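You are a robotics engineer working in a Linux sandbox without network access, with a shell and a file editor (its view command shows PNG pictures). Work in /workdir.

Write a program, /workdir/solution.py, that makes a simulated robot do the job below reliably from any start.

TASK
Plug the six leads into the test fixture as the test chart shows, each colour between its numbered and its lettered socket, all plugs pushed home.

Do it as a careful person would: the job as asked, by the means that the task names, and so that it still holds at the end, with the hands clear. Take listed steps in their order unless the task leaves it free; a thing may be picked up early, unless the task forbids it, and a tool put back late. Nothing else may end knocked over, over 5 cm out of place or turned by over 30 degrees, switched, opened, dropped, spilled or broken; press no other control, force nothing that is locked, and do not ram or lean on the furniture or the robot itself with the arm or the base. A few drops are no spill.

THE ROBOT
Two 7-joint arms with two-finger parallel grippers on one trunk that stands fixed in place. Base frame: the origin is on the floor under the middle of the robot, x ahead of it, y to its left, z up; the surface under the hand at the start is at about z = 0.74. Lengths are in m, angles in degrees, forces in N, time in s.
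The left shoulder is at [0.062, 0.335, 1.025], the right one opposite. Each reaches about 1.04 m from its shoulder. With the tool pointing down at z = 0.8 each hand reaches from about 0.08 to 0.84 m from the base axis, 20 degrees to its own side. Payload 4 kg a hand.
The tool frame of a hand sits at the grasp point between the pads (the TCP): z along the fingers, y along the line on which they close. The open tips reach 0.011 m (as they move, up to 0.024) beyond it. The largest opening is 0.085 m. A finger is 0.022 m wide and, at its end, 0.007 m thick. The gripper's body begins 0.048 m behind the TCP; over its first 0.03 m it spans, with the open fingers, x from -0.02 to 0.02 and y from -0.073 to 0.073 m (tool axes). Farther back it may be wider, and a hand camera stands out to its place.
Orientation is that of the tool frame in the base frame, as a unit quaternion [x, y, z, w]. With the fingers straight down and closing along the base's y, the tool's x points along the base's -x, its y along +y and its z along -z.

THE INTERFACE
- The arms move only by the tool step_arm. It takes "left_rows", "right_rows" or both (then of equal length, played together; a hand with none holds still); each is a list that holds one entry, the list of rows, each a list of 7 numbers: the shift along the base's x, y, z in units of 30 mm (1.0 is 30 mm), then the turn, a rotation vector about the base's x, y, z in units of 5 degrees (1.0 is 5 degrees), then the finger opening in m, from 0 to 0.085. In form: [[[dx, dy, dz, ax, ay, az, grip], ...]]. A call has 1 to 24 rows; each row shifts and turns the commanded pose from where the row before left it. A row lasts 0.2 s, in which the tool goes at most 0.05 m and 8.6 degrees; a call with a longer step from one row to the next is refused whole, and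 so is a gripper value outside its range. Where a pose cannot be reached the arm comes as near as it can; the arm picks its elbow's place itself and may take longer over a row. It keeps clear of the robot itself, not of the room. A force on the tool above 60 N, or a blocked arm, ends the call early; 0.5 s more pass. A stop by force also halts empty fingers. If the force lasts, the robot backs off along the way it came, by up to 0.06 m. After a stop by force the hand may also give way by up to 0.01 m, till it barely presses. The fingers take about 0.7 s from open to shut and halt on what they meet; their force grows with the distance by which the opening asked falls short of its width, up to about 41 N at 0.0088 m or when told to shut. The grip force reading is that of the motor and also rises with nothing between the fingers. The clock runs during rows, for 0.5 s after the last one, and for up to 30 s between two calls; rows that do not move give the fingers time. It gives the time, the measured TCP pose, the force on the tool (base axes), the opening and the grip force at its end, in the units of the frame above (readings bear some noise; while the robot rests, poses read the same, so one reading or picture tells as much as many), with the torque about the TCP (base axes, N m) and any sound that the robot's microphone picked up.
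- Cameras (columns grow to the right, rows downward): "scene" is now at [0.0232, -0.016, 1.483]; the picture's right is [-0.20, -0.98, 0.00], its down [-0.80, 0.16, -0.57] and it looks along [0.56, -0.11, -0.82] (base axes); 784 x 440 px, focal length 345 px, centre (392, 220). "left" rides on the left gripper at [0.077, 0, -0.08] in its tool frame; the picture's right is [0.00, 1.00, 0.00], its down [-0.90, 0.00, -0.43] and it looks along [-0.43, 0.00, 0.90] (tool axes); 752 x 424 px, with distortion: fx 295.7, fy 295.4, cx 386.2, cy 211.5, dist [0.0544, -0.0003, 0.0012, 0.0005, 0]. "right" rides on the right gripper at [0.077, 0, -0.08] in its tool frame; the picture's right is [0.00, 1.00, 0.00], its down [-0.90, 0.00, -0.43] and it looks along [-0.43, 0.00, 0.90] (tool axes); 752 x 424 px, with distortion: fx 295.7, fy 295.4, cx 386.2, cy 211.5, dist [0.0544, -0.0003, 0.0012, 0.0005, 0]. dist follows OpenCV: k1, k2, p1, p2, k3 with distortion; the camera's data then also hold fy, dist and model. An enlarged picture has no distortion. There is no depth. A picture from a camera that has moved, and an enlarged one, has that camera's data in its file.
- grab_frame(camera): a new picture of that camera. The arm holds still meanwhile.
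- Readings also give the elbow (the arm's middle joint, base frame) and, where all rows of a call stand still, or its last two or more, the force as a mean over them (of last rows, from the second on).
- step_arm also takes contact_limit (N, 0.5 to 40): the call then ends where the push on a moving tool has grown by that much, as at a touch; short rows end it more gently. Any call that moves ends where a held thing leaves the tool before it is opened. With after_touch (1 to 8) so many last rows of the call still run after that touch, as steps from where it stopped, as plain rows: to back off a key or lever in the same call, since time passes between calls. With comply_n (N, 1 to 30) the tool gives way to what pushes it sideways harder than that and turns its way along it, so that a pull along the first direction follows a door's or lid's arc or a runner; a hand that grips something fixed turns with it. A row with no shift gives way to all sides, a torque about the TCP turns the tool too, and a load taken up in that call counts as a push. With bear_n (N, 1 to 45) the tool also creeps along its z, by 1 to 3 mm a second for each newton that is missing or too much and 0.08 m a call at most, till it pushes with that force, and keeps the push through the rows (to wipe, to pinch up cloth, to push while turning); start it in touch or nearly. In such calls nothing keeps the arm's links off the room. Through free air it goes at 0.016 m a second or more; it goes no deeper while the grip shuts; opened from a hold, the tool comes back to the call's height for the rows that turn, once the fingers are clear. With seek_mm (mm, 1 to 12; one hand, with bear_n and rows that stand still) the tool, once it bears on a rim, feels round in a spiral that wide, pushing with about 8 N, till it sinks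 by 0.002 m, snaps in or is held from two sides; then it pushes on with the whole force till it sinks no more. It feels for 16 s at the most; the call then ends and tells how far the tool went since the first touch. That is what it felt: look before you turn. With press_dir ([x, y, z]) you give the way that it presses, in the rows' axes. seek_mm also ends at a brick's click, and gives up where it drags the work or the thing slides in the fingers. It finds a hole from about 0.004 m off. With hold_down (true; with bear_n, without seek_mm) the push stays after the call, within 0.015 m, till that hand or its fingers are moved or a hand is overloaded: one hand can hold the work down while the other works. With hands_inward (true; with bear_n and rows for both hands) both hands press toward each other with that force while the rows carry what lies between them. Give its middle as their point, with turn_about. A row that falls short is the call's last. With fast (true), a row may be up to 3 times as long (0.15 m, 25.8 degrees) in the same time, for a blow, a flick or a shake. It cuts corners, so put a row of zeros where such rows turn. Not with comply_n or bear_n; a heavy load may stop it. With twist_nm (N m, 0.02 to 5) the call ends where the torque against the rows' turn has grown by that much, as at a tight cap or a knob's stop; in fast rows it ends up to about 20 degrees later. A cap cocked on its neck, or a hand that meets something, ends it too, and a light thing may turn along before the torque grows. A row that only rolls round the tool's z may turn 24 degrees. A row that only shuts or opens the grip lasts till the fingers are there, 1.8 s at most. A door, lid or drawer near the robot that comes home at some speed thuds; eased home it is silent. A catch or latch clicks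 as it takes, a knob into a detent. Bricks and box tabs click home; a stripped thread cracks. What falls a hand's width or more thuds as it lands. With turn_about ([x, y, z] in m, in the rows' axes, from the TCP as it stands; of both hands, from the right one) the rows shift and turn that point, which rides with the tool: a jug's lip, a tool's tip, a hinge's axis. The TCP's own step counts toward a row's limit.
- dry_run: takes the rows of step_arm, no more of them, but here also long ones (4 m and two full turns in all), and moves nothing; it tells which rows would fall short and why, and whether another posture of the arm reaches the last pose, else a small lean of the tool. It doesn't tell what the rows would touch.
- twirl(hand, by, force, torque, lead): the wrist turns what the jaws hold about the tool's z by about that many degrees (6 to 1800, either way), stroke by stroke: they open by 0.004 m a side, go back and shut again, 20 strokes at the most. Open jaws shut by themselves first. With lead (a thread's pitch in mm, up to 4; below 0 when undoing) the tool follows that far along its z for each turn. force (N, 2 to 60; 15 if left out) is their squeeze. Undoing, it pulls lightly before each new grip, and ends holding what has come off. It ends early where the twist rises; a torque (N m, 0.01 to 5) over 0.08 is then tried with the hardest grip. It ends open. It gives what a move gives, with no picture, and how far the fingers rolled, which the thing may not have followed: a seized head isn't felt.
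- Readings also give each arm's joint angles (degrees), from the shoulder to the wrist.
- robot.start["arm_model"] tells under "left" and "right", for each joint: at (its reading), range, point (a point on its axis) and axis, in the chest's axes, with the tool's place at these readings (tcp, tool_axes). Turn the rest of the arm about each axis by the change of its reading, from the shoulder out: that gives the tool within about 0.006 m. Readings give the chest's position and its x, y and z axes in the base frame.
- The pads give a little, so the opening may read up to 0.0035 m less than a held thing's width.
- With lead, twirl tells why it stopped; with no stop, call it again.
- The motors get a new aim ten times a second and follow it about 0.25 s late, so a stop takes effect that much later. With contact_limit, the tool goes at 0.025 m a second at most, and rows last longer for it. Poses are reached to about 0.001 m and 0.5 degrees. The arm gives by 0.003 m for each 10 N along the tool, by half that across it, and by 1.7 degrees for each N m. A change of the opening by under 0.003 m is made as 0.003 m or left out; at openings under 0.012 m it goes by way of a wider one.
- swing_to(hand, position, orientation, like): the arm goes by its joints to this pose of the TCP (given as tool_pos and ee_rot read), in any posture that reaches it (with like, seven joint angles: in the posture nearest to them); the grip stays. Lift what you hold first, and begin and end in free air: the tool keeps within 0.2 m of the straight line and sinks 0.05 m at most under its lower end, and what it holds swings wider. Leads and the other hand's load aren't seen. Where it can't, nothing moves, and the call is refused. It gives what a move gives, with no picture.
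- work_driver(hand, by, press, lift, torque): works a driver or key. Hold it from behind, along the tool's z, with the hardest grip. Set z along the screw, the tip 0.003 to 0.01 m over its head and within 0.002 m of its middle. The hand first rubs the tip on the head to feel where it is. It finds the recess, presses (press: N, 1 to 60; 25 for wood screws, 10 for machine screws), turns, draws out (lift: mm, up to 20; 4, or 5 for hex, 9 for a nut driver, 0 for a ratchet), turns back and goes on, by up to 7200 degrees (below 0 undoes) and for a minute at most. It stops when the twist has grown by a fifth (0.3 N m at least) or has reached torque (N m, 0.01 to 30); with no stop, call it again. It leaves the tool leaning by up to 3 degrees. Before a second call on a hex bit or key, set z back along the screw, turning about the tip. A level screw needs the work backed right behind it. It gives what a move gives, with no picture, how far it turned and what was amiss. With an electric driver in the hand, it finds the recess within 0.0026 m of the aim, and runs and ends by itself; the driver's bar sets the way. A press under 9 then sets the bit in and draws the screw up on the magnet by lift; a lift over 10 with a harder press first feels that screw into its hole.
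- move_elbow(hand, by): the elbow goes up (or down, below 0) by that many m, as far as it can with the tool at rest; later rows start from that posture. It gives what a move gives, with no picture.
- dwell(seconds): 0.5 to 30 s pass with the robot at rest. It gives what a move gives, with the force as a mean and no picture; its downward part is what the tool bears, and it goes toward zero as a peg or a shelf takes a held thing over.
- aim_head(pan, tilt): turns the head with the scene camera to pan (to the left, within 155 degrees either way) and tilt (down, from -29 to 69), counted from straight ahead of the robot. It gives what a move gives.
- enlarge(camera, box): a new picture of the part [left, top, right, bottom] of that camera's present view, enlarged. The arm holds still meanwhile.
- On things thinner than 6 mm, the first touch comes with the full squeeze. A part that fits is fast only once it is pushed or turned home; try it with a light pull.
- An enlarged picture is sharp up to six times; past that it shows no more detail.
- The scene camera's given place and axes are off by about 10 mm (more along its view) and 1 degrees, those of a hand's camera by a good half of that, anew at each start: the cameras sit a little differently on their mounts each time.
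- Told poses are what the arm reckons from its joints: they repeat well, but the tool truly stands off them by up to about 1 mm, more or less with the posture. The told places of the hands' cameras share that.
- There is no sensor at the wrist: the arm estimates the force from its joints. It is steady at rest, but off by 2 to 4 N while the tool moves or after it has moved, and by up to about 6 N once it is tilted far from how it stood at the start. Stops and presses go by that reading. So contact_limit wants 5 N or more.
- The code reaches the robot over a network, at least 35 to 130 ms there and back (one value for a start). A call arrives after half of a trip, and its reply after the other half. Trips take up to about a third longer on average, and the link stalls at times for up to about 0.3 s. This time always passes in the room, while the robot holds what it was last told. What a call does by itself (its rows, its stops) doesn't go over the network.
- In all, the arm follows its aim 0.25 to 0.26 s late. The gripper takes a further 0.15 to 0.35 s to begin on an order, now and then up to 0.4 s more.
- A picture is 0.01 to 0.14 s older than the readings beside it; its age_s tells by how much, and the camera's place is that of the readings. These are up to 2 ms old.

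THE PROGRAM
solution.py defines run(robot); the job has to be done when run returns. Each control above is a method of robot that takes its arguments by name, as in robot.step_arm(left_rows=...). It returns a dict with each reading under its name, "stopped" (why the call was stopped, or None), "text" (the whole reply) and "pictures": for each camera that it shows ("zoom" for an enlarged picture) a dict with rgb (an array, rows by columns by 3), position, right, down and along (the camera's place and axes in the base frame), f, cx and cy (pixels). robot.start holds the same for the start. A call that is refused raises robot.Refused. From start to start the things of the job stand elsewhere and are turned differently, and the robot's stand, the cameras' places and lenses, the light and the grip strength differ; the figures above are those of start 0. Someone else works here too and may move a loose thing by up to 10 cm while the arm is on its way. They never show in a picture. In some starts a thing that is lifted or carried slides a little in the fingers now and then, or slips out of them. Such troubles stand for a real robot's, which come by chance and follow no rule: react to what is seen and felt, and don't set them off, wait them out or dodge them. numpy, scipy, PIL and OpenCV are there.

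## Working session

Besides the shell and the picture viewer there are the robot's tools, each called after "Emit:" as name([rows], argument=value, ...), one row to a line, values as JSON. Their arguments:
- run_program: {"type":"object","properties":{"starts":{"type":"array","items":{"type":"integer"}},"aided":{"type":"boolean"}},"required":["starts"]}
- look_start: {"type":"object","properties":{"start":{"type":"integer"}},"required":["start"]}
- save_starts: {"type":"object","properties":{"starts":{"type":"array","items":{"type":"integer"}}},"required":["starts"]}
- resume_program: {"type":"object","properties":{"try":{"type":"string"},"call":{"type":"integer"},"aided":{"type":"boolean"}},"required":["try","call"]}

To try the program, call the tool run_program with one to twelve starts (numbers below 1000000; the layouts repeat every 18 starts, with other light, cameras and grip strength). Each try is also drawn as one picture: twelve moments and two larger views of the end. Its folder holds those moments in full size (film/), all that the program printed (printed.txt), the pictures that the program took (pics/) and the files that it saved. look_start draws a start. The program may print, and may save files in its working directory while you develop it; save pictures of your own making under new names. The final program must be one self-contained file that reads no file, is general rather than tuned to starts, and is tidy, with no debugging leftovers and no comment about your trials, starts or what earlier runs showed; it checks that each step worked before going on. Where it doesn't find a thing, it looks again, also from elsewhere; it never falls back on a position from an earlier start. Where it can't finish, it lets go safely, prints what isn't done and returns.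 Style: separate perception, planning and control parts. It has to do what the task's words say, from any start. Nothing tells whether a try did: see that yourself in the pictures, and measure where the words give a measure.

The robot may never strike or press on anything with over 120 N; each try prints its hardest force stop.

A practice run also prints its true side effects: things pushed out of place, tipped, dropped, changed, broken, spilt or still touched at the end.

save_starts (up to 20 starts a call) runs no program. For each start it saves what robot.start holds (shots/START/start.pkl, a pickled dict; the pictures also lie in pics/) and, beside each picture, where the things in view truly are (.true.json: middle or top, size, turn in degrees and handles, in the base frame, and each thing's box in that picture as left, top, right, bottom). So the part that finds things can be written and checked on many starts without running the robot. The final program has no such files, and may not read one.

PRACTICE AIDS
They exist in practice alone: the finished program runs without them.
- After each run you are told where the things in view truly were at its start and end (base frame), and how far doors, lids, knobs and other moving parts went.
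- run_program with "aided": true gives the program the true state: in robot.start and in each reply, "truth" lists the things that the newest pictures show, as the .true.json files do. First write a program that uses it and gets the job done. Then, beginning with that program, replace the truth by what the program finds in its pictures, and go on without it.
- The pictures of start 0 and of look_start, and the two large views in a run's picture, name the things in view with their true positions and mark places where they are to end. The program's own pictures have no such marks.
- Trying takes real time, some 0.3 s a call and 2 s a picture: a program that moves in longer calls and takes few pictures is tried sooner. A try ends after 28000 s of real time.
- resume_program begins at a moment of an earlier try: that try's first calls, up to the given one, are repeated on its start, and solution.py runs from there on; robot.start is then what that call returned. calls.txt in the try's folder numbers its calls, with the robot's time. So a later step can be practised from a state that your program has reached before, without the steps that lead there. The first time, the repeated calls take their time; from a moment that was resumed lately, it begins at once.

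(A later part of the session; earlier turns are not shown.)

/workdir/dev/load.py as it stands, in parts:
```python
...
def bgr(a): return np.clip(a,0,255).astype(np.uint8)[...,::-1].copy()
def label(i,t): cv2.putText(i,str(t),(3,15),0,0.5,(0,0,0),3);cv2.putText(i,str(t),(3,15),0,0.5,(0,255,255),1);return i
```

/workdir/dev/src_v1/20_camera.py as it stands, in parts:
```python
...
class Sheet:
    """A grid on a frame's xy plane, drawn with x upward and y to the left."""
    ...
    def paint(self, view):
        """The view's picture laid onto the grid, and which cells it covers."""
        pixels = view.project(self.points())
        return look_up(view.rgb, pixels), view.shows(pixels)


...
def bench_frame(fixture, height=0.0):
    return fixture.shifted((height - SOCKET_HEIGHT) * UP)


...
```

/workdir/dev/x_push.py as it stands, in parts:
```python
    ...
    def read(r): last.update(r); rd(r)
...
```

```bash
cd /workdir && cat src/60_control.py src/70_job.py
```

```text
# ======================================================================================
# Control
# ======================================================================================

TOOL_AXES = np.diag([-1.0, 1.0, -1.0])  # the robot's tool frame within a hand's Frame
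ROW_SHIFT, ROW_TURN, MOST_ROWS = 0.03, 5.0, 24
TOUCH = 10.0  # N; clearly more than the force reading wanders


def tool_pose(pose):
    """The TCP's place and rotation for a pose of the finger tips."""
    return pose.outer(FINGER_TIP * UP), Rotation.from_matrix(pose.axes @ TOOL_AXES)


def path_rows(start, poses, opening, step, turn):
    """Rows for step_arm that lead through these poses, at most `step` m and `turn` degrees each."""
    path = [start]
    for pose in poses:
        last = path[-1]
        shift, swing = pose.origin - last.origin, pose.angles - last.angles
        count = max(1, int(np.ceil(max(np.linalg.norm(shift) / step, np.linalg.norm(swing) / turn))))
        path += [Frame(last.origin + shift * t, *(last.angles + swing * t)) for t in np.arange(1, count + 1) / count]
    tools = [tool_pose(pose) for pose in path]
    return [np.r_[(p1 - p0) / ROW_SHIFT, (r1 * r0.inv()).as_rotvec(degrees=True) / ROW_TURN, opening].tolist()
            for (p0, r0), (p1, r1) in zip(tools, tools[1:])]


class Arm:
    """One arm. `aim` is the pose that it was told to take, `pose` the one that it reads."""

    def __init__(self, robot, hand):
        self.robot, self.hand = robot, hand
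        self.aim, self.snapped = Frame(np.zeros(3)), False
        self.read(robot.start)
        self.aim = self.pose
        self.grip = min(self.opening, WIDE_OPEN)

    def read(self, reply):
        matrix = Rotation.from_quat(reply[f"{self.hand}_ee_rot"]).as_matrix() @ TOOL_AXES
        self.pose = Frame.of(reply[f"{self.hand}_tool_pos"] - FINGER_TIP * matrix[:, 2], matrix, self.aim.yaw)
        self.force = np.array(reply.get(f"{self.hand}_mean force", reply[f"{self.hand}_ft_force"]))
        self.opening = reply[f"{self.hand}_opening"]
        self.joints = np.array(reply[f"{self.hand}_joint angles"])
        self.snapped |= "snap" in str(reply.get("heard"))

    def play(self, rows, **options):
        """Runs rows; False if they were cut short, which leaves the aim where the arm stands."""
        for first in range(0, len(rows), MOST_ROWS):
            reply = self.robot.step_arm(**{f"{self.hand}_rows": [rows[first:first + MOST_ROWS]]}, **options)
            self.read(reply)
            if reply["stopped"] or "out of reach" in reply["text"]:
                self.aim = self.pose
                return False
        return True

    def try_move(self, *poses, step=0.04, turn=8.0, **options):
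        rows = path_rows(self.aim, poses, self.grip, step, turn)
        self.aim = poses[-1]
        return self.play(rows, **options)

    def move(self, *poses, within=0.003, **pace):
        """Moves through free air, and makes sure of arriving."""
        arrived = self.try_move(*poses, **pace)
        if arrived and self.distance_to(poses[-1]) > within:
            self.aim = self.pose
            arrived = self.try_move(poses[-1], step=0.01)
        if self.distance_to(poses[-1]) > max(2 * within, 0.004):
            raise Setback(f"the {self.hand} hand did not get where it was sent")

    def lower_to(self, pose):
        """Comes down to a pose, the last stretch slowly and no further than to a touch."""
        if self.aim.origin[2] > pose.origin[2] + 0.03:
            self.try_move(pose, step=0.012)
        else:
            self.aim = self.pose
            self.try_move(pose.shifted(0.015 * UP), pose, step=0.005, contact_limit=TOUCH)
        if self.distance_to(pose) > 0.0045:
            raise Setback("the fingers came down on something")

    def push(self, ahead, furthest, strain):
        """Pushes step by step until a snap is heard, or until the arm has given by `strain` m; then eases off."""
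        def gone(pose):
            return pose.origin @ ahead

        while not self.snapped and gone(self.pose) < gone(furthest) and gone(self.aim) - gone(self.pose) < strain:
            if not self.try_move(self.aim.shifted(0.003 * ahead), step=0.002):
                break
        self.ease_off(ahead)

    def ease_off(self, ahead):
        for _ in range(2):
            self.try_move(self.aim.shifted((self.pose.origin - self.aim.origin) @ ahead * ahead), step=0.008)

    def distance_to(self, pose):
        """How far off a pose the hand is, counting a degree as 1 mm."""
        return max(np.linalg.norm(self.pose.origin - pose.origin), np.abs(self.pose.angles - pose.angles).max() / 1000)

    def can_follow(self, *poses):
        rows = path_rows(self.aim, poses, self.grip, 0.25, 45.0)
        if len(rows) > MOST_ROWS:
            return False
        return "fall short" not in self.robot.dry_run(**{f"{self.hand}_rows": [rows]})["text"]

    def hold_still(self, rows=2, **options):
        return self.play([[0.0] * 6 + [self.grip]] * rows, **options)

        self.grip = float(opening)
        self.hold_still()

    def swing(self, pose, posture):
        """Goes to a pose by the joints, ending in the posture nearest to the one given."""
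        place, rotation = tool_pose(pose)
        reply = self.robot.swing_to(hand=self.hand, position=place.tolist(),
                                    orientation=rotation.as_quat().tolist(), like=list(posture))
        self.aim = pose
        self.read(reply)
        self.aim = self.pose


class Camera:
    """Takes pictures with one camera and applies what is known about its mount and colour cast."""

    def __init__(self, robot, name, arm=None):
        self.robot, self.name, self.arm = robot, name, arm
        self.mount, self.balance = np.zeros(6), np.ones(3)
        self.whole = robot.start["pictures"][name]
        self.pose_at_whole = arm and arm.pose

    def look(self):
        self.whole = self.robot.grab_frame(camera=self.name)["pictures"][self.name]
        self.pose_at_whole = self.arm and self.arm.pose
        return View(self.whole, self.mount, self.balance)

    def look_at(self, points):
        """An enlarged view that holds these points."""
        if self.arm:
            points = self.pose_at_whole.outer(self.arm.pose.inner(points))
        whole = View(self.whole, self.mount)
        pixels = whole.project(points)
        low = np.clip(pixels.min(0), 0, whole.size - 40)
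        high = np.clip(pixels.max(0), low + 40, whole.size)
        reply = self.robot.enlarge(camera=self.name, box=[int(v) for v in (*low, *high)])
        return View(reply["pictures"]["zoom"], self.mount, self.balance)

    def turn_to(self, point):
        """Turns the head toward a point and looks."""
        sight = point - self.whole["position"]
        tilt = np.degrees(np.arctan2(-sight[2], np.hypot(*sight[:2])))
        self.robot.aim_head(pan=float(bearing(sight)), tilt=float(np.clip(tilt, 0, 68)))
        return self.look()



# ======================================================================================
# Control: one hand at work
# ======================================================================================

LYING_DOUBT = np.array([0.003, 0.003, 0.003, 5.0, 4.0, 3.0])
HELD_DOUBT = np.array([0.002, 0.001, 0.002, 0.5, 4.0, 0.01])
RIDE_UP = 0.0004  # how far a hand rises under its own push


class Hand:
    """An arm with its camera. `fixture` is where this arm, with its own small errors, finds the fixture."""

    def __init__(self, robot, name):
        self.name, self.arm, self.reach = name, Arm(robot, name), Reach(robot.start, name)
        self.camera = Camera(robot, name, self.arm)
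        self.fixture = None

    def park(self):
        self.arm.swing(park_pose(self.name), PARK_POSTURE)

    def calibrate(self, fixture):
        for _ in range(3):
            pictures = []
            for pose in calibration_poses(self.reach, fixture):
                self.arm.try_move(pose)
                self.arm.hold_still(1)
                pictures.append(self.camera.look().picture)
            mount, found, error = calibrate(pictures, fixture, [0.015, 0.015, 0.003, 1.5])
            if error < 1.5:
                self.camera.mount, self.fixture = mount, found
                self.camera.balance = colour_balance(View(pictures[0], mount), found)
                return
            fixture = fixture.shifted(np.array([-0.02, 0.0, 0.01]))
        raise Setback(f"the {self.name} camera does not make out the sockets")

    def sight(self, point, half):
        return Sight(self.camera.look_at(point + box_part((-half, half), (-half, half), (0,))), self.fixture)

    def inspect(self, plug):
        """Looks at a plug from close by: where exactly it lies, and what lies round it."""
        sights = []
        middle = plug.frame.outer([-0.015, 0, 0])
        for pose in close_look_poses(self.reach, self.fixture, middle):
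            self.arm.try_move(pose)
            self.arm.hold_still(1)
            sights.append(self.sight(middle, 0.065))
        bench = bench_frame(self.fixture)
        sheet = Sheet.square(Frame(np.r_[plug.frame.origin[:2], bench.origin[2] + BODY_HALF_HEIGHT]), 0.04, 0.001)
        ends = best_ends([end for sight in sights[:2] for end in spot_plugs(sight, sheet, plug.colour)], KINDS)
        for end in ends:
            if end.kind == plug.kind and len(sights) > 1:
                end = fit_plug(sights, end, LYING_DOUBT)
                if end.quality > 0.3:
                    return settled(end, bench.origin[2]), find_clutter(sights, end, bench.origin[2])
        raise Setback("it was not seen from close by")

    def approach(self, grasp, above):
        """Brings the open fingers to just over a grasp."""
        arm = self.arm
        arm.set_grip(grasp.opening)
        path = [replace(above, origin=np.r_[above.origin[:2], max(above.origin[2], arm.aim.origin[2])]), above]
        if not arm.can_follow(*path, grasp.pose):
            raise Setback("the arm cannot follow the way to it")
        arm.move(*path)
        arm.lower_to(grasp.pose.shifted(0.02 * UP))

    def grip(self, grasp):
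        self.arm.set_grip(0.0)
        opening = self.arm.opening
        if not grasp.widths[0] < opening < grasp.widths[1]:
            self.arm.set_grip(grasp.opening)
            raise Setback(f"the fingers shut to {1000 * opening:.1f} mm")

    def take(self, plug, grasp):
        """Grips a plug that lies under the fingers. Gives the plug as it sits in the hand's frame."""
        again = fit_plug([self.sight(plug.frame.origin, 0.03)], plug, LYING_DOUBT * [1, 1, 0.01, 1, 0.01, 0.01])
        if again.quality < 0.2 or np.linalg.norm(again.frame.origin - plug.frame.origin) > 0.003:
            raise Setback("it has moved")
        self.arm.lower_to(grasp.pose)
        held = self.arm.pose.relate(plug.frame)
        self.grip(grasp)
        return replace(plug, frame=Frame(held.origin * (1, 0, 1), 180.0 * round(held.yaw / 180), held.pitch))

    def carry(self, *poses):
        """Moves with a plug in the fingers, and makes sure that it stays there."""
        opening = self.arm.opening
        self.arm.move(*poses, step=0.025, turn=7.0)
        if self.arm.opening < opening - 0.003:
            raise Setback("it slipped in the fingers")

    def check_held(self, held, strict):
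        """Looks how a plug sits in the fingers. Only its place to the side can be measured finely."""
        expected = replace(held, frame=self.arm.pose.carry(held.frame))
        sight = self.sight(expected.frame.outer([-0.004, 0, 0]), 0.035)
        seen = fit_plug([sight], expected, HELD_DOUBT)
        off = np.linalg.norm(np.diff(sight.view.project([seen.frame.origin, expected.frame.origin]), axis=0))
        if seen.quality > 0.2 and off < 0.004 * sight.view.scale_at(seen.frame.origin):
            aside = np.clip(expected.frame.inner(seen.frame.origin)[1], -0.0015, 0.0015)
            return replace(held, frame=held.frame.shifted(aside * held.frame.axes[:, 1]))
        if strict:
            raise Setback("it does not sit in the fingers as it was taken")
        return held

    def lay_down(self, pose, above, opening):
        self.carry(above)
        self.arm.try_move(pose.shifted(0.02 * UP), step=0.02)
        self.arm.try_move(pose.shifted(0.001 * UP), step=0.005, contact_limit=TOUCH)
        self.arm.set_grip(opening)

    def plug_in(self, held, seat):
        """Sets a held plug into its socket, pushes, and lets go. Tells whether it snapped home."""
        arm, ahead = self.arm, self.fixture.axes[:, 0]
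        home = self.fixture.carry(seat.shifted(-RIDE_UP * UP)).carry(held.frame.relate(Frame(np.zeros(3))))
        mouth = home.shifted(-PIN_LENGTH[held.kind] * ahead)

        def entered():
            return arm.snapped or (arm.pose.origin - mouth.origin) @ ahead > 0.0023

        self.carry(mouth.shifted(0.035 * UP - 0.007 * ahead), mouth.shifted(-0.007 * ahead))
        off = arm.aim.origin - arm.pose.origin
        arm.snapped = False
        arm.try_move(mouth.shifted(0.008 * ahead + off * ramp(np.abs(off), 0.0004, 0.001)), step=0.003)
        if not entered():
            arm.ease_off(ahead)
            arm.hold_still(6, bear_n=14, seek_mm=5, press_dir=ahead.tolist())
            arm.aim = arm.pose
        if not entered():
            raise Setback("it did not find the socket")
        arm.push(ahead, home.shifted(0.005 * ahead), 0.017)
        arm.set_grip(BODY_WIDTH[held.kind] + 0.01)
        return arm.snapped

    def press_home(self, grasp, strain):
        """Grips a plug that stands proud of its socket, and pushes. Tells whether it snapped home."""
        arm, ahead = self.arm, self.fixture.axes[:, 0]
        arm.lower_to(grasp.pose)
        self.grip(grasp)
        arm.snapped = False
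        arm.push(ahead, grasp.pose.shifted((HOME_X - PROUD_X + 0.004) * ahead), strain)
        return arm.snapped


# ======================================================================================
# The job
# ======================================================================================

MOST_TURNS, MOST_SETBACKS = 48, 8


class Job:
    def __init__(self, robot):
        self.robot = robot
        self.hands = {name: Hand(robot, name) for name in HANDS}
        self.head = Camera(robot, "scene")
        self.fixture = self.planner = self.mat_edge = self.unused_face = None
        self.seated, self.setbacks, self.shifts = {}, Counter(), Counter()

    def prepare(self):
        for hand in self.hands.values():
            hand.park()
        self.locate_fixture()
        for hand in self.hands.values():
            hand.calibrate(self.fixture)
            self.fixture = hand.fixture
            hand.arm.try_move(park_pose(hand.name))
            hand.park()
        found = [hand.fixture for hand in self.hands.values()]
        self.fixture = Frame(np.mean([frame.origin for frame in found], axis=0), np.mean([frame.yaw for frame in found]))
        chart = self.look_at_chart()
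        self.locate_fixture()
        self.mat_edge = find_mat_edge(self.bench_sight((-0.5, -0.1), (-0.4, 0.4)), self.fixture)
        self.unused_face = self.face_view()
        self.planner = Planner({name: hand.reach for name, hand in self.hands.items()}, self.fixture, chart, self.seated)

    def locate_fixture(self):
        """Finds the fixture with the head camera and takes that camera's bearings on it."""
        for y in (0.0, 0.3, -0.3):
            rough = self.fixture or find_fixture(self.head.turn_to(np.array([0.6, y, ROUGH_BENCH_Z])))
            if rough is None:
                continue
            self.head.turn_to(rough.outer([-0.1, y / 3, 0]))
            view = self.head.look_at(rough.outer(box_part((0,), (-0.38, 0.38), (-0.06, 0.06))))
            doubt = [0.0005, 0.0005, 0.0005, 0.1] if self.fixture else [0.03, 0.03, 0.003, 3.0]
            mount, fixture, error = calibrate([view.picture], rough, doubt)
            if error < 1.5:
                self.head.mount, self.fixture = mount, fixture
                self.head.balance = colour_balance(View(view.picture, mount), fixture)
                return
        raise Setback("the test fixture was not found")

    def look_at_chart(self):
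        for y, half in ((0.0, 0.38), (0.0, 0.28), (0.2, 0.3), (-0.2, 0.3), (0.0, 0.5)):
            self.head.turn_to(self.fixture.outer([0.22, y, 0.2]))
            with suppress(Setback):
                return read_chart(self.head.look_at(self.fixture.outer(box_part((0.22,), (y - half, y + half), (0.0, 0.42)))))
        raise Setback("the test chart could not be read")

    def bench_sight(self, xs, ys):
        view = self.head.look_at(bench_frame(self.fixture).outer(box_part(xs, ys, (0,))))
        return Sight(view, self.fixture, self.mat_edge or -np.inf)

    def face_view(self):
        return self.head.look_at(self.fixture.outer(box_part((0, -0.04), (-0.3, 0.3), (-0.05, 0.05))))

    def check_sockets(self):
        """Looks which plugs are still in their sockets, and which of them stand proud."""
        view = self.face_view()
        for name in list(self.seated):
            state = socket_state(view, self.unused_face, self.fixture, self.planner.chart[name])
            if state == EMPTY:
                del self.seated[name]
            elif state == PROUD and self.setbacks[name] < MOST_SETBACKS:
                self.seated[name] = PROUD

    def survey(self):
        sights = [self.bench_sight((self.mat_edge - 0.04, 0.01), ys) for ys in ((-0.04, 0.52), (-0.52, 0.04))]
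        return Layout(sights, self.fixture, self.mat_edge, set(self.planner.chart) - set(self.seated))

    def work(self):
        planner = self.planner
        for _ in range(MOST_TURNS):
            self.check_sockets()
            layout = self.survey()
            proud = [planner.set_in(name, self.fixture) for name, state in self.seated.items() if state == PROUD]
            loose = sorted(layout.plugs.values(), key=lambda p: planner.bother(p, layout) + 1.2 * self.setbacks[p.name])
            plug = next((plug for plug in proud + loose if self.setbacks[plug.name] < MOST_SETBACKS), None)
            if plug is None:
                return
            self.seated.pop(plug.name, None)
            names = planner.hands_for(plug)
            if not names:
                self.setbacks[plug.name] += 2
                continue
            hand = self.hands[names[self.setbacks[plug.name] % len(names)]]
            try:
                if plug in proud:
                    self.press_home(hand, plug.name, layout)
                else:
                    self.handle(hand, plug, layout)
            except (Setback, self.robot.Refused) as setback:
                print(f"{plug.colour} {plug.kind} plug: {setback}")
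                self.setbacks[plug.name] += 1
            self.withdraw(hand)

    def handle(self, hand, plug, layout):
        """Plugs a plug in, or else moves it to where that can be done."""
        planner, setbacks = self.planner, self.setbacks[plug.name] + self.shifts[plug.name]
        plug, clutter = hand.inspect(plug)

        def best(grasps):
            return min(grasps, key=lambda grasp: grasp.cost + snag_area(grasp, clutter), default=None)

        grasp = best(planner.ways_in(hand.name, plug))
        direct = grasp is not None and snag_area(grasp, clutter) < 14 + 12 * setbacks
        if not direct:
            grasp = best(planner.workable(hand.name, shifting_grasps(plug)))
            self.setbacks[plug.name] += self.shifts[plug.name] > 0
            self.shifts[plug.name] += 1
        if grasp is None:
            raise Setback("there is no way to take it")
        hand.approach(grasp, planner.raised(grasp.pose))
        held = hand.take(plug, grasp)
        try:
            drawn = grasp.pose.shifted(0.003 * UP - 0.015 * plug.frame.axes[:, 0])
            if hand_meets(drawn, grasp.opening, planner.obstacles()):
                drawn = grasp.pose
            hand.carry(drawn, planner.raised(drawn))
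            if not direct:
                return
            hand.carry(planner.showing_pose(hand.name, plug.name))
            if hand.plug_in(hand.check_held(held, setbacks < 3), planner.seat(plug.name)):
                self.seated[plug.name] = HOME
                return
        finally:
            if hand.arm.grip == 0:
                self.put_down(hand, held, grasp, layout)
        self.press_home(hand, plug.name, layout)

    def press_home(self, hand, name, layout):
        """Takes a fresh grip on a plug that stands proud and pushes it home, or else takes it out again."""
        plug = self.planner.set_in(name, hand.fixture)
        grasps = list(self.planner.ways_in(hand.name, plug, pressing_grasps(plug)))
        self.seated[name] = PROUD
        if not grasps:
            raise Setback("there is no way to take it")
        for grasp, strain in ((grasps[0], 0.017), (grasps[-1], 0.024)):
            hand.approach(grasp, self.planner.raised(grasp.pose))
            if hand.press_home(grasp, strain):
                self.seated[name] = HOME
                hand.arm.set_grip(grasp.opening)
                return
        del self.seated[name]
        self.put_down(hand, replace(plug, frame=grasp.pose.relate(plug.frame)), grasp, layout)
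        raise Setback("it did not snap home")

    def put_down(self, hand, held, grasp, layout):
        arm = hand.arm
        arm.aim = arm.pose
        if self.fixture.inner(arm.pose.origin)[0] > -0.06:
            arm.try_move(arm.pose.shifted(-0.035 * self.fixture.axes[:, 0]), step=0.01)
        arm.try_move(self.planner.raised(arm.aim))
        plug = replace(held, frame=arm.pose.carry(held.frame))
        pose = self.planner.resting_pose(hand.name, plug, replace(grasp, pose=arm.pose), layout) or grasp.pose
        if arm.opening > 0.001:
            with suppress(Setback):
                hand.lay_down(pose, self.planner.raised(pose), grasp.opening + 0.004)
        if arm.grip == 0:
            arm.set_grip(grasp.opening + 0.004)

    def withdraw(self, hand):
        """Takes an open hand up and out of the head camera's view."""
        arm = hand.arm
        arm.aim = arm.pose
        height = self.planner.bench.inner(arm.pose.origin)[2]
        if height < 0.16:
            back = -0.004 * self.fixture.axes[:, 0]
            arm.try_move(arm.pose.shifted(0.03 * UP + back), self.planner.raised(arm.pose.shifted(4 * back), 0.2))
        arm.try_move(park_pose(hand.name), step=0.048, turn=8.4)
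        hand.park()


def run(robot):
    job = Job(robot)
    try:
        job.prepare()
        job.work()
    except (Setback, robot.Refused) as setback:
        print(f"Stopped: {setback}")
    left = [f"{colour} {kind}" for colour, kind in product(COLOURS, KINDS) if job.seated.get((colour, kind)) != HOME]
    print("Not plugged in: " + ", ".join(left) if left else "All twelve plugs are home.")
```

```bash
cd /workdir && cat src/30_chart.py dev/hook.py dev/hook2.py dev/load.py dev/build.sh dev/surv.py dev/t_order.py; ls runs | head -80; du -sh runs
```

```text
# ======================================================================================
# Perception: colours and the chart
# ======================================================================================

HUES = {"red": (-25, 12), "orange": (12, 38), "yellow": (38, 72), "blue": (200, 250)}


def vivid_shares(rgb):
    """How surely each pixel is red, orange, yellow and blue."""
    hue, saturation, value = cv2.split(cv2.cvtColor(rgb, cv2.COLOR_RGB2HSV))
    hue -= 8 * ramp(value, 130, 230) * ramp(hue, 12, 38)  # overexposed orange tends to yellow
    vivid = ramp(saturation, 0.22, 0.36) * ramp(saturation * value, 14, 26)
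    return np.stack([vivid * ramp(np.abs(wrap(hue - (low + high) / 2)) - (high - low) / 2, 2, -2)
                     for low, high in HUES.values()], -1)


def chart_bars(rgb):
    """The left and right ends of the chart's coloured bars, as pixels."""
    paper = ndimage.maximum_filter(rgb.min(-1), (21, 1)) > 0.6 * np.percentile(rgb.min(-1), 90)
    bars = []
    for share in np.moveaxis(vivid_shares(rgb), -1, 0):
        count, labels = cv2.connectedComponents(cv2.morphologyEx((share > 0.5).astype(np.uint8), cv2.MORPH_OPEN,
                                                                 np.ones((2, 9))))
        found = []
        for label in range(1, count):
            pixels = np.argwhere(labels == label)[:, ::-1]
            spreads, ways = np.linalg.eigh(np.cov(pixels.T))
            half = np.sqrt(3 * spreads[1]) * ways[:, 1] * np.sign(ways[0, 1])
            if half[0] > 40 and spreads[1] > 100 * spreads[0] and paper[labels == label].mean() > 0.9:
                found.append((half[0], [pixels.mean(0) - half, pixels.mean(0) + half]))
        if found:
            bars.append(max(found, key=lambda bar: bar[0])[1])
    return np.array(bars, np.float32)


def glyph_pattern(ink):
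    left, top, width, height = cv2.boundingRect(ink)
    pattern = cv2.resize(ink[top:top + height, left:left + width].astype(np.float32), (16, 24),
                         interpolation=cv2.INTER_AREA)
    pattern = cv2.GaussianBlur(pattern, (0, 0), 1.0).ravel()
    pattern -= pattern.mean()
    return pattern / (np.linalg.norm(pattern) + 1e-9)


GLYPHS = {  # bold, narrow type
    "1": "...## ..### ##### ..### ..### ..### ..### ..### ..###",
    "2": ".###. ##.## ##.## ...## ..### .###. ###.. ##... #####",
    "3": ".###. ##.## ##.## ...## ..##. ...## ##.## ##.## .###.",
    "4": "..##. ..##. .###. .###. #.##. #.##. ##### ..##. ..##.",
    "5": "##### ##... ##... ##### ##.## ...## ##.## ##.## .###.",
    "6": ".###. ##.## ##... ####. ##### ##.## ##.## ##.## .###.",
    "A": ".###. .###. .###. .#.#. .#.#. ##.## ##### ##.## ##.##",
    "B": "####. ##### ##.## ##### ####. ##.## ##.## ##### ####.",
    "C": ".###. ##.## ##.## ##.## ##... ##... ##.## ##.## .###.",
    "D": "####. ##### ##.## ##.## ##.## ##.## ##.## ##### ####.",
    "E": "##### ##### ##... ##... ##### ##... ##... ##### #####",
    "F": "##### ##### ##... ##### ##### ##... ##... ##... ##...",
}


def read_glyphs(inks, alphabet):
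    """The characters of an alphabet, each used once, in the order of these inked shapes."""
    shapes = [np.array([[dot == "#" for dot in row] for row in GLYPHS[c].split()], np.uint8) for c in alphabet]
    known = np.array([glyph_pattern(np.kron(shape, np.ones((8, 8), np.uint8))) for shape in shapes])
    seen = np.array([glyph_pattern(ink) for ink in inks])
    rows, columns = linear_sum_assignment(seen @ known.T, maximize=True)
    if (seen @ known.T)[rows, columns].min() < 0.4:
        raise Setback("the chart's characters are unclear")
    return [alphabet[column] for column in columns]


def read_chart(view):
    """{(colour, kind): socket} from a picture of the chart."""
    rgb = view.rgb
    bars = chart_bars(rgb)
    lengths = [np.linalg.norm(right - left) for left, right in bars]
    bars = sorted((bar for bar, length in zip(bars, lengths) if abs(length / np.median(lengths) - 1) < 0.15),
                  key=lambda bar: bar[0, 1])
    if len(bars) < 3:
        raise Setback("the chart's bars are not in view")
    drop = 300 * np.linalg.norm(bars[-1].mean(0) - bars[0].mean(0)) / np.median(lengths)
    corners = np.float32([(x, 300 + y) for y in (-drop / 2, drop / 2) for x in (100, 400)])
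    flat = cv2.warpPerspective(rgb, cv2.getPerspectiveTransform(np.vstack([bars[0], bars[-1]]), corners), (500, 600))
    paper = np.percentile(flat[250:350, 100:400].mean(-1), 75)
    ink = cv2.morphologyEx((flat.max(-1) < 0.5 * paper).astype(np.uint8), cv2.MORPH_OPEN, np.ones((3, 3)))
    sides = []
    for middle, alphabet in ((65, NUMBERS), (435, LETTERS)):
        boxes = sorted((top, left, width, height) for left, top, width, height, area, column, _ in blobs(ink).astype(int)
                       if abs(column - middle) < 14 and 28 < height < 52 and 0.2 < width / height < 0.8
                       and area > 0.45 * width * height)
        if len(boxes) < 6:
            raise Setback("the chart does not show six rows")
        boxes = min((boxes[i:i + 6] for i in range(len(boxes) - 5)), key=lambda six: np.diff(six, axis=0)[:, 0].std())
        signs = read_glyphs([ink[top:top + height, left:left + width] for top, left, width, height in boxes], alphabet)
        sides.append((signs, [top + height / 2 for top, _, _, height in boxes]))
    (numbers, left_rows), (letters, right_rows) = sides
    bar_rgb = np.float32([[np.median(flat[row - 2:row + 3, 150:350], axis=(0, 1))
                           for row in np.mean([left_rows, right_rows], axis=0).astype(int)]])
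    vivid, light = vivid_shares(bar_rgb)[0], ramp(bar_rgb[0].mean(-1) / paper, 0.3, 0.7)
    shares = np.c_[vivid, (1 - vivid.max(-1))[:, None] * np.c_[light, 1 - light]]
    if sorted(shares.argmax(-1)) != list(range(6)):
        raise Setback("the chart's colours are unclear")
    return {(COLOURS[colour], kind): socket for colour, *sockets in zip(shares.argmax(-1), numbers, letters)
            for kind, socket in zip(KINDS, sockets)}


# ---- development recorder
import pickle as _pickle, dataclasses as _dc, time as _time, traceback as _tb
np.set_printoptions(precision=4, suppress=True, linewidth=200)
_S = dict(n=0, calls=0, clock=0.0, truth=None)
def log(*a): print(f"[{_S['calls']} {_S['clock']:.0f}s]", *a, file=open('log.txt', 'a'))
def _plain(o):
    if isinstance(o, dict):
        return {k: _plain(v) for k, v in o.items() if k not in ('rgb', 'shares', 'blank')}
    if isinstance(o, (list, tuple, set)): return type(o)(_plain(v) for v in o)
    if type(o).__name__ == 'View': return {'__c': 'View', **_plain({k: v for k, v in vars(o).items() if k in ('picture','balance','centre','axes','focal','middle','size')})}
    if isinstance(o, np.ndarray) and o.size > 3000000: return None
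    if type(o).__name__ in globals() and hasattr(o, '__dict__'): return {'__c': type(o).__name__, **_plain(vars(o))}
    if callable(o): return None
    return o
def record(name, *o):
    with open('rec.pkl', 'ab') as f: _pickle.dump((name, _S['calls'], _plain(o), _S['truth']), f)
def _watch(name, say=None):
    if name not in globals(): return
    fn = globals()[name]
    def g(*a, **k):
        t = _time.time()
        try: r = fn(*a, **k)
        except Exception as e:
            record(name, a, k, None); log(name, 'raised', repr(e)); raise
        record(name, a, k, r)
        if say: log(name, say(a, r), f'({_time.time() - t:.1f}s)')
        return r
    globals()[name] = g
class _Spy:
    def __init__(s, r): s._r = r; s.start = r.start; s.Refused = r.Refused
    def __getattr__(s, n):
        def f(**k):
            try: rep = getattr(s._r, n)(**k)
            except s.Refused as e:
                log('REFUSED', n, e); raise
            _S['calls'] += 1; _S['clock'] = rep.get('clock', _S['clock']); _S['truth'] = rep.get('truth', _S['truth'])
            for p in rep['pictures'].values(): p['n'] = _S['n']; _S['n'] += 1
            x = [l for l in rep['text'].split('\n') if not l.startswith(('left_', 'right_', 'chest', 'head ', 'clock', 'left joints', 'right joints', 'taken', 'every row')) and 'times; it' not in l]
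            if x: log('  ', n, ' | '.join(x).replace('; the commanded pose is now the measured one', '')[:260])
            return rep
        return f
def _f(fr): return 'None' if fr is None else f"({fr.origin[0]*1000:.1f} {fr.origin[1]*1000:.1f} {fr.origin[2]*1000:.1f} | {fr.yaw:.1f} {fr.pitch:.1f} {fr.roll:.1f})"
def _p(p): return 'None' if p is None else f"{p.colour} {p.kind} {_f(p.frame)} q{p.quality:.2f}"
_watch('calibrate', lambda a, r: f"mount {np.round(r[0]*1000,1)} {_f(r[1])} err {r[2]:.2f} n {len(a[0])}")
_watch('fit_plug', lambda a, r: f"{len(a[0])} {_p(r)} moved {_f(a[1].frame.relate(r.frame))}" + _tr(r))
_watch('find_clutter')
_watch('read_chart', lambda a, r: ' '.join(c + s for (c, k), s in r.items()))
def _tr(p):
    t = {x['name']: x for x in _S['truth'] or []}.get(f'{p.colour} {p.kind} plug')
    return '' if t is None else f" TRUE d{np.round((p.frame.origin - t['centre']) * 1000, 1)} yaw {wrap(t['yaw'] + 90):.0f} tilt {t.get('tilt')}"
def _method(cls, name, say):
    fn = getattr(cls, name)
    def g(*a, **k):
        try: r = fn(*a, **k)
        except Exception as e:
            log(name, 'raised', repr(e)); raise
        s = say(a, r)
        if s: log(name, s)
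        return r
    setattr(cls, name, g)
def _lay(a, r):
    record('layout', *a[1:], a[0].plugs)
    miss = set(a[4]) - set(a[0].plugs)
    return ' '.join(f"{p.colour[:3]}{p.kind[0]}({(a[2].inner(p.frame.origin)[0]*1000):.0f},{(a[2].inner(p.frame.origin)[1]*1000):.0f},{p.frame.yaw:.0f},q{p.quality:.1f})" for _, p in sorted(a[0].plugs.items())) + (f' MISSING {miss}' if miss else '')
_method(Layout, '__init__', _lay)
_sp = socket_state
def socket_state(*a):
    r = _sp(*a)
    if r != HOME: log('SOCKET', a[3], r); record('socket_state', a, r)
    return r
_h = Job.handle
def _handle(s, hand, plug, *a):
    log('=====', hand.name, _p(plug)); return _h(s, hand, plug, *a)
Job.handle = _handle
_t = Hand.take
def _take(s, plug, grasp, *a):
    log('grasp', _f(plug.frame.relate(grasp.pose)), f'open {grasp.opening*1000:.0f} yaw {grasp.pose.yaw:.0f} snag {snag_area(grasp, _S["clutter"]):.0f}'); record('grasp', plug, grasp)
    r = _t(s, plug, grasp, *a); log('took', _f(r.frame), f'{s.arm.opening*1000:.1f}'); return r
Hand.take = _take
_method(Hand, 'inspect', lambda a, r: _S.update(clutter=r[1]))
_method(Planner, 'resting_pose', lambda a, r: _f(r))
_ph = Hand.press_home
def _press_home(s, grasp, strain):
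    _S['trace'] = []; _S['home'] = grasp.pose.origin + 0.006 * s.fixture.axes[:, 0]
    try: return _ph(s, grasp, strain)
    finally: log('press_home', ' '.join(_S.pop('trace')))
Hand.press_home = _press_home
_pi = Hand.plug_in
def _plug_in(s, held, seat):
    _S['trace'] = []; _S['home'] = s.fixture.carry(seat).carry(held.frame.relate(Frame(np.zeros(3)))).origin
    try: return _pi(s, held, seat)
    finally: log('plug_in', ' '.join(_S.pop('trace')))
Hand.plug_in = _plug_in
def _rd(a, r):
    arm = a[0]
    if 'trace' in _S:
        d = (arm.pose.origin - _S['home']) * 1000
        _S['trace'].append(f"{d[0]:.1f},{d[1]:.1f},{d[2]:.1f}/{-arm.force[0]:.0f}N" + ('*' + str(a[1]['heard']) if a[1].get('heard') else ''))
_method(Arm, 'read', _rd)
import builtins as _b
def print(*a, **k):
    if 'file' not in k: log('PRINT', *a)
    _b.print(*a, **k)
_run = run
def run(robot):
    t = _time.time()
    try: _run(_Spy(robot))
    except Exception:
        log(_tb.format_exc()); raise
    log('real', round(_time.time() - t))
import pickle,sys,glob,time,os
exec(''.join(open(f).read() for f in sorted(glob.glob('/workdir/src/*.py'))))
sys.path.insert(0,'/workdir/dev');from mont import montage
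np.set_printoptions(precision=4,suppress=True,linewidth=170)
def _f(fr): return 'None' if fr is None else f"({fr.origin[0]*1000:.1f} {fr.origin[1]*1000:.1f} {fr.origin[2]*1000:.1f} | {fr.yaw:.1f} {fr.pitch:.1f} {fr.roll:.1f})"
fmt=_f
def fp(p): return 'None' if p is None else f"{p.colour} {p.kind} {_f(p.frame)} q{p.quality:.2f}"
class Pic(dict):
    def __missing__(s,k):
        if k!='rgb':raise KeyError(k)
        s['rgb']=cv2.imread(s['file'])[...,::-1].copy();return s['rgb']
def rundir(r): return f'/workdir/runs/{r}'
def recs(r,name=None):
    d=rundir(r);files=sorted((f for f in glob.glob(d+'/pics/*.png') if not os.path.basename(f).startswith('000')),key=lambda f:int(os.path.basename(f).split('_')[0]))
    def un(o):
        if isinstance(o,dict):
            if '__c' in o:
                x=object.__new__(globals()[o['__c']]);x.__dict__.update({k:un(v) for k,v in o.items() if k!='__c'});return x
            if 'along' in o and 'n' in o: return Pic(o,file=files[o['n']] if o['n']<len(files) else None)
            return {k:un(v) for k,v in o.items()}
        if isinstance(o,(list,tuple,set)):return type(o)(un(v) for v in o)
        return o
    with open(d+'/rec.pkl','rb') as f:
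        while True:
            try:n,c,o,t=pickle.load(f)
            except EOFError:return
            if name is None or n==name or n in name.split(','): yield n,c,un(o),{x['name']:x for x in t or []}
def bgr(a): return np.clip(a,0,255).astype(np.uint8)[...,::-1].copy()
def label(i,t): cv2.putText(i,str(t),(3,15),0,0.5,(0,0,0),3);cv2.putText(i,str(t),(3,15),0,0.5,(0,255,255),1);return i
#!/bin/bash
cd /workdir
if [ "$1" = final ]; then cat src/*.py > solution.py; else cat src/*.py dev/hook.py dev/hook2.py > solution.py; fi
python3 -m pyflakes solution.py 2>/dev/null; (cd /tmp && python3 -c "exec(open('/workdir/solution.py').read())") && wc -l solution.py
exec(open('/workdir/dev/load.py').read())
# usage: surv.py run first last [cols] [step_mm]
def tops(run,idx=None,step=0.002,yr=0.48):
    turns=[l.split() for l in open(rundir(run)+'/log.txt') if '=====' in l]
    for i,(n,c,o,t) in enumerate(recs(run,'layout')):
        if idx is not None and i not in idx: continue
        sights,fx=o[0],o[1]
        sh=Sheet(bench_frame(fx,0.004),(-0.39,0.045),(-yr,yr),step/2)
        img=np.zeros(sh.shape+(3,),np.float32)
        for s in sights:
            p,m=sh.paint(s.view); img[m]=p[m]
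        img=cv2.resize(bgr(img),None,fx=0.5,fy=0.5,interpolation=cv2.INTER_AREA)
        nx=[w for w in turns if int(w[0][1:])>=c][:1]
        yield label(img,f"{run[9:]}:{i} "+(f"{nx[0][3][0]} {nx[0][4]} {nx[0][5][0]}" if nx else ''))
if __name__=='__main__':
    run=sys.argv[1]; idx=eval(sys.argv[2]); cols=int(sys.argv[3]) if len(sys.argv)>3 else 4; step=float(sys.argv[4])/1000 if len(sys.argv)>4 else 0.002
    ims=list(tops(run,idx,step))
    while len(ims)%cols: ims.append(ims[0]*0)
    cv2.imwrite('/workdir/dev/a.png',np.vstack([np.hstack(ims[i:i+cols]) for i in range(0,len(ims),cols)]))
exec(open('/workdir/dev/load.py').read())
from functools import lru_cache
L=pickle.load(open('/workdir/dev/init.pkl','rb'))
CH={(c,k):s for c,ss in {'yellow':'1A','blue':'2C','white':'3B','red':'4E','black':'5F','orange':'6D'}.items() for k,s in zip(KINDS,ss)}
if not os.path.exists('/workdir/dev/initp.pkl'):
    pickle.dump({s:Layout([Sight(v,fx,e) for v in views],fx,e,set(CH)).plugs for s,(views,fx,e) in L.items()},open('/workdir/dev/initp.pkl','wb'))
P=pickle.load(open('/workdir/dev/initp.pkl','rb'))
def course(ends,seated,bend):
    roots=np.array([e-(0.05*s,0) for e,s in zip(ends,seated)]); length=0.575-0.05*sum(seated)
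    mid=roots.mean(0); half=(roots[0]-roots[1])/2; c=np.linalg.norm(half)+1e-9; a=max(length/2,c); u=half/c; v=np.array([-u[1],u[0]])
    t=np.linspace(0,2*np.pi,72,endpoint=False)[:,None]
    ring=mid+a*np.cos(t)*u+np.sqrt(a*a-c*c)*np.sin(t)*v
    ap=ring[np.linalg.norm(ring-bend,axis=1).argmin()] if not all(seated) else ring[ring[:,0].argmin()]
    pts=[ends[0],roots[0],ap,roots[1],ends[1]]
    return np.vstack([np.linspace(p,q,n) for p,q,n in zip(pts,pts[1:],(5,30,30,5))])
for s,(views,fx,e) in sorted(L.items()):
    pl=P[s]; names=sorted(pl); pos={n:fx.inner(pl[n].frame.origin)[:2] for n in names}; sock={n:np.array([0,SOCKET_Y[CH[n]]]) for n in names}
    bend={c:np.mean([fx.inner(pl[c,k].frame.outer([-0.28,0,0]))[:2] for k in KINDS],0) for c in COLOURS}
    @lru_cache(None)
    def crs(c,st): return course([sock[c,k] if x else pos[c,k] for k,x in zip(KINDS,st)],st,bend[c])
    @lru_cache(None)
    def dist(n,c,st):
        k=crs(c,st)
        if c==n[0]: k=k[35:] if n[1]==TWO_PIN else k[:35]
        return np.linalg.norm(k-pos[n],axis=1).min()
    @lru_cache(None)
    def over(n,own,c,st):
        k=crs(n[0],own); k=k[:35] if n[1]==TWO_PIN else k[35:]
        return np.linalg.norm(k[:,None]-crs(c,st),axis=-1).min()<0.008
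    def cost(n,done):
        st={c:tuple((c,k) in done for k in KINDS) for c in COLOURS}; o=(n[0],KINDS[n[1]==TWO_PIN]); tr=abs(sock[n][1]-pos[n][1]); t=0
        for c in COLOURS:
            if any(st[c]):
                t+=3*ramp(dist(n,c,st[c]),0.045,0.018)
                if c!=n[0]: t+=over(n,st[n[0]],c,st[c])*(0.3+tr/0.2)*(1 if o in done else 3)*0.7
        if o not in done:
            a,b=(sock[n],pos[o]) if n[1]==TWO_PIN else (pos[o],sock[n]); a=a-bend[n[0]];b=b-bend[n[0]]
            t+=4*(b[0]*a[1]-b[1]*a[0]<0)+tr
        return t
    @lru_cache(None)
    def best(done):
        if len(done)==len(names): return 0,()
        return min(((cost(n,done)+best(done|{n})[0],(n,)+best(done|{n})[1]) for n in names if n not in done))
    t,seq=best(frozenset()); out=[]
    for i,n in enumerate(seq):
        done=seq[:i]; st={c:tuple((c,k) in done for k in KINDS) for c in COLOURS}
        d=min([dist(n,c,st[c]) for c in COLOURS if any(st[c])]+[1]); ov=sum(over(n,st[n[0]],c,st[c]) for c in COLOURS if any(st[c]) and c!=n[0])
        out.append(('k' if n[0]=='black' else n[0][0])+n[1][0].upper()+'^'*ov+(f'({d*1000:.0f})' if d<0.035 else ''))
    print(s,round(t,1),*out)
002_start0
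003_start0
004_start0
005_start0
007_start11
007_start13
007_start14
007_start16
007_start3
007_start4
008_start0
008_start13
008_start3
008_start4
009_start1
009_start10
009_start11
009_start12
009_start14
009_start15
009_start2
009_start5
009_start6
009_start7
009_start8
009_start9
010_start15
011_start15
012_start15
013_start15
2.1G	runs
```

```bash
cd /workdir && cat dev/surv0.py dev/init.py && cat > dev/init_m.py <<'E'
exec(open('/workdir/dev/load.py').read())
L=pickle.load(open('/workdir/dev/init.pkl','rb'))
ids=eval(sys.argv[1]);cols=int(sys.argv[2]);step=float(sys.argv[3])/1000
ims=[]
for s in ids:
    views,fx,e=L[s]
    sh=Sheet(bench_frame(fx,0.004),(-0.42,0.045),(-0.46,0.46),step/2)
    img=np.zeros(sh.shape+(3,),np.float32)
    for v in views:
        p,m=sh.paint(v); img[m]=p[m]
    ims.append(label(cv2.resize(bgr(img),None,fx=0.5,fy=0.5,interpolation=cv2.INTER_AREA),f'{s} {fx.origin[0]:.3f} {fx.origin[1]:.3f}'))
while len(ims)%cols: ims.append(ims[0]*0)
cv2.imwrite('/workdir/dev/a.png',np.vstack([np.hstack(ims[i:i+cols]) for i in range(0,len(ims),cols)]))
E
python3 dev/init_m.py 'range(16)' 4 1.9
```

```text
from load import *
import json
r=sys.argv[1];d=rundir(r)
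files=sorted(glob.glob(d+'/pics/*zoom.json'),key=lambda f:int(os.path.basename(f).split('_')[0]))
J=[json.load(open(f)) for f in files];k=0;ims=[]
who=[l.split()[3:6] for l in open(d+'/log.txt') if '=====' in l]
for i,(n,c,(S,fx,e,w,plugs),T) in enumerate(recs(r,'layout')):
    sh=Sheet(bench_frame(fx,0.005),(-0.42,0.06),(-0.42,0.42),0.0016);im=np.zeros(sh.shape+(3,),np.float32)
    for s in S:
        p=s.view.picture
        while abs(J[k]['f']-p['f'])>0.1 or abs(J[k]['cx']-p['cx'])>0.1:k+=1
        s.view.picture=Pic(p,file=files[k][:-4]+'png');k+=1
        rgb,seen=sh.paint(s.view);im[seen]=rgb[seen]
    ims.append(label(bgr(im),f"{i} next {' '.join(who[i]) if i<len(who) else ''}"))
sel=eval(sys.argv[2]);montage([ims[i] for i in sel],3,'m1.png');print(len(ims))
exec(open('/workdir/dev/load.py').read())
L={}
for s in (1,2,5,6,7,8,9,10,11,12,14,15):
    n,c,o,t=next(recs(f'009_start{s}','layout')); L[s]=([x.view for x in o[0]],o[1],o[2])
R=pickle.load(open('/workdir/dev/r8.pkl','rb'))
for s,l in R.items():
    name,views,args=[x for x in l if x[0]=='layout'][0]; L[s]=(views,args[0],args[1])
n,c,o,t=next(recs('007_start16','survey')); L[16]=(o[1],o[0],-0.365)
for s,(views,fx,e) in L.items():
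    for v in views: v.picture=dict(v.picture,rgb=v.picture['rgb'])
pickle.dump(L,open('/workdir/dev/init.pkl','wb'))
ims=[]
for s,(views,fx,e) in sorted(L.items()):
    sh=Sheet(bench_frame(fx,0.004),(-0.41,0.03),(-0.48,0.48),0.00075)
    img=np.zeros(sh.shape+(3,),np.float32)
    for v in views:
        p,m=sh.paint(v); img[m]=p[m]
    img=bgr(img)
    for k,c in zip('123456ABCDEF',[(0,255,255),(255,80,0),(255,255,255),(0,0,255),(60,60,60),(0,140,255),(0,255,255),(255,255,255),(255,80,0),(0,140,255),(0,0,255),(60,60,60)]):
        cv2.circle(img,tuple(sh.cell(fx.outer([0.0,SOCKET_Y[k],0])).astype(int).tolist()),9,c,-1)
    ims.append(label(cv2.resize(img,None,fx=0.5,fy=0.5,interpolation=cv2.INTER_AREA),f'{s} x{fx.origin[0]:.2f} y{fx.origin[1]:.2f}'))
while len(ims)%3: ims.append(ims[0]*0)
cv2.imwrite('/workdir/dev/a.png',np.vstack([np.hstack(ims[i:i+3]) for i in range(0,len(ims),3)]))
```

View /workdir/dev/a.png

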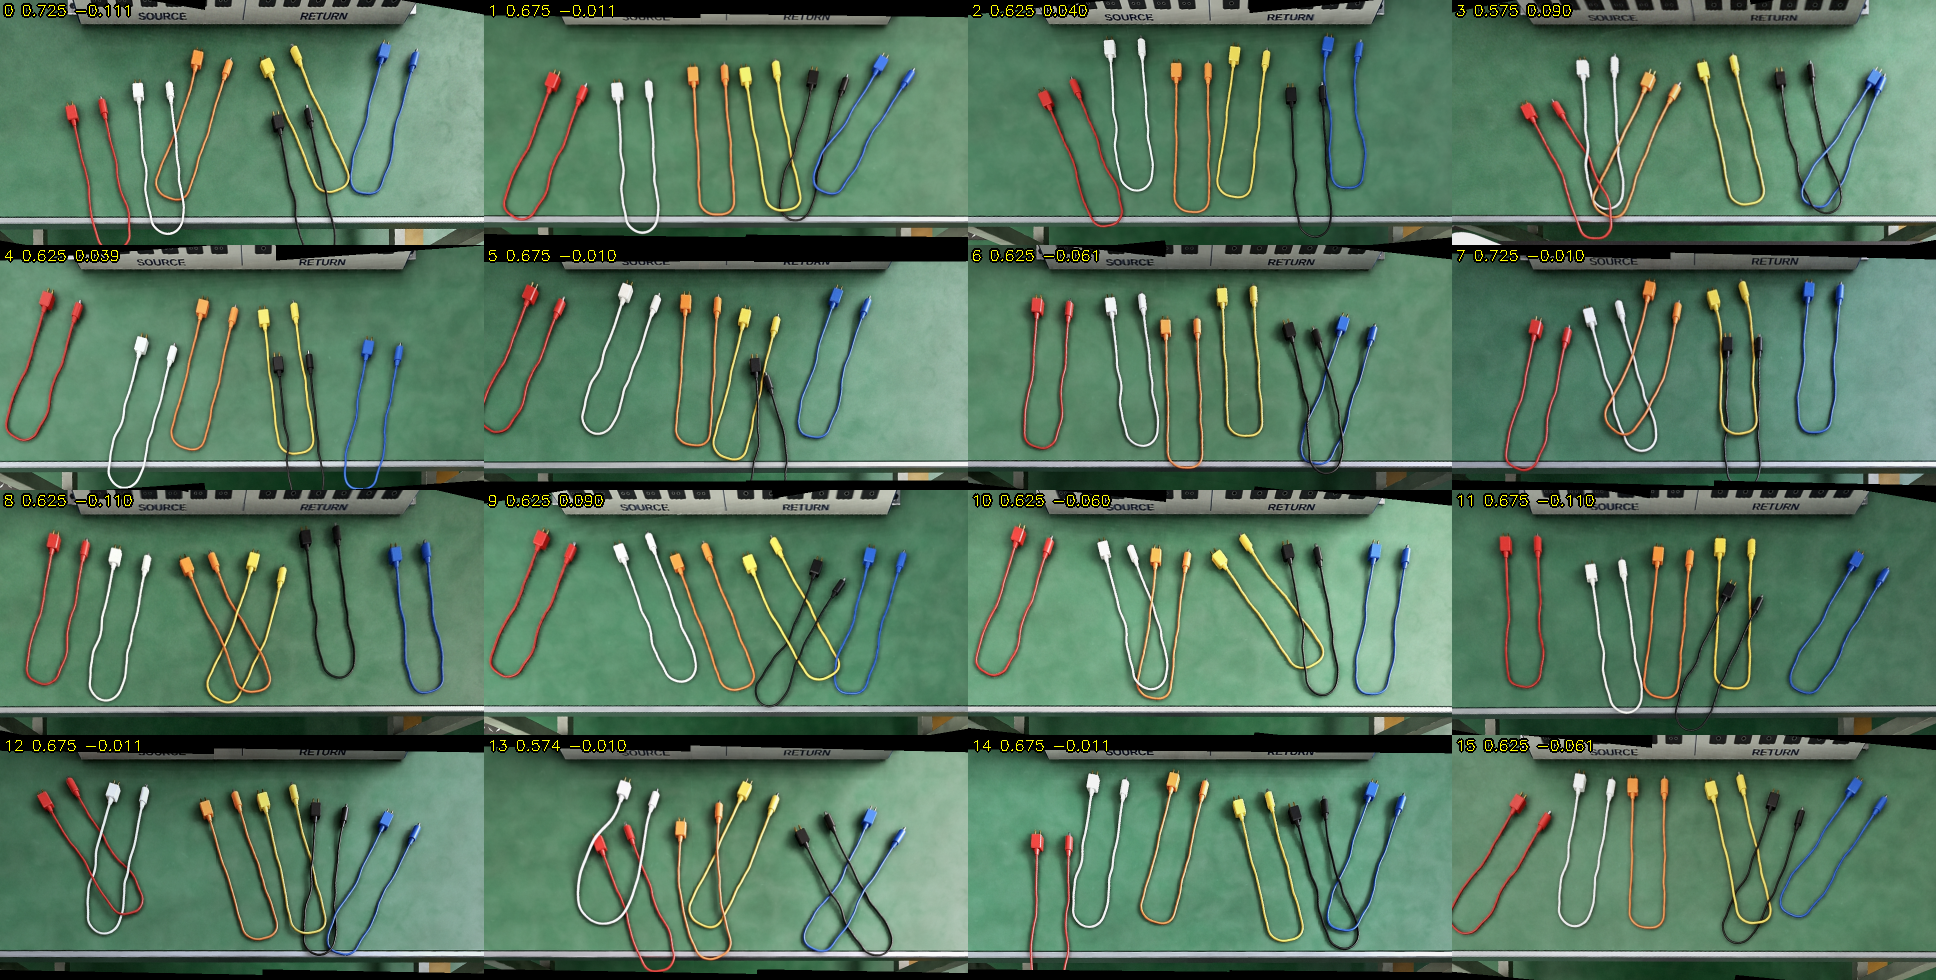

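```bash
cd /workdir && grep -h PRINT runs/009_*/log.txt | sed 's/.*plug: //' | grep -v 'PRINT' | sed 's/[0-9.]* mm//' | sort | uniq -c | sort -rn; ls runs/009_start14/pics | sed -n '60,72p'; grep -n "not seen" runs/009_start14/log.txt | head -4; grep -B6 -m1 "not seen" runs/009_start14/log.txt | cut -c1-260; head -c 600 runs/009_start14/pics/$(ls runs/009_start14/pics | grep zoom.json | sed -n 20p)
```

```text
     69 it was not seen from close by
     21 the fingers came down on something
     18 the fingers shut to 
     11 it did not snap home
      8 it has moved
      8 it does not sit in the fingers as it was taken
      5 the left hand did not get where it was sent
      3 it slipped in the fingers
      2 there is no way to take it
      2 it did not find the socket
      1 the arm cannot follow the way to it
078_zoom.png
081_zoom.json
081_zoom.png
085_zoom.json
085_zoom.png
091_zoom.json
091_zoom.png
097_zoom.json
097_zoom.png
113_zoom.json
113_zoom.png
114_zoom.json
114_zoom.png
137:[561 782s] inspect raised Setback('it was not seen from close by')
138:[561 782s] PRINT orange barrel plug: it was not seen from close by
157:[600 837s] inspect raised Setback('it was not seen from close by')
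158:[600 837s] PRINT orange barrel plug: it was not seen from close by
[549 766s] took (26.3 0.0 2.7 | 0.0 -0.2 0.0) 7.9
[550 768s]    step_arm stopped in row 5 (left hand): the held thing left the tool
[551 769s] resting_pose (448.7 -20.5 743.8 | -0.0 0.2 0.0)
[552 770s] PRINT orange two-pin plug: it slipped in the fingers
[558 775s] __init__ orab(-397,-369,-90,q0.7) orat(-55,101,0,q0.7)
[558 775s] ===== right orange barrel (277.7 -379.3 746.6 | -90.0 0.0 0.0) q0.71
[561 782s] inspect raised Setback('it was not seen from close by')
{"position": [0.5306, -0.0359, 0.8482], "right": [0.8038, 0.5949, 0.0003], "down": [0.472, -0.6381, 0.6085], "along": [0.3622, -0.4888, -0.7936], "f": 982.1, "cx": 380.0, "cy": 141.1, "age_s": 0.028}
```

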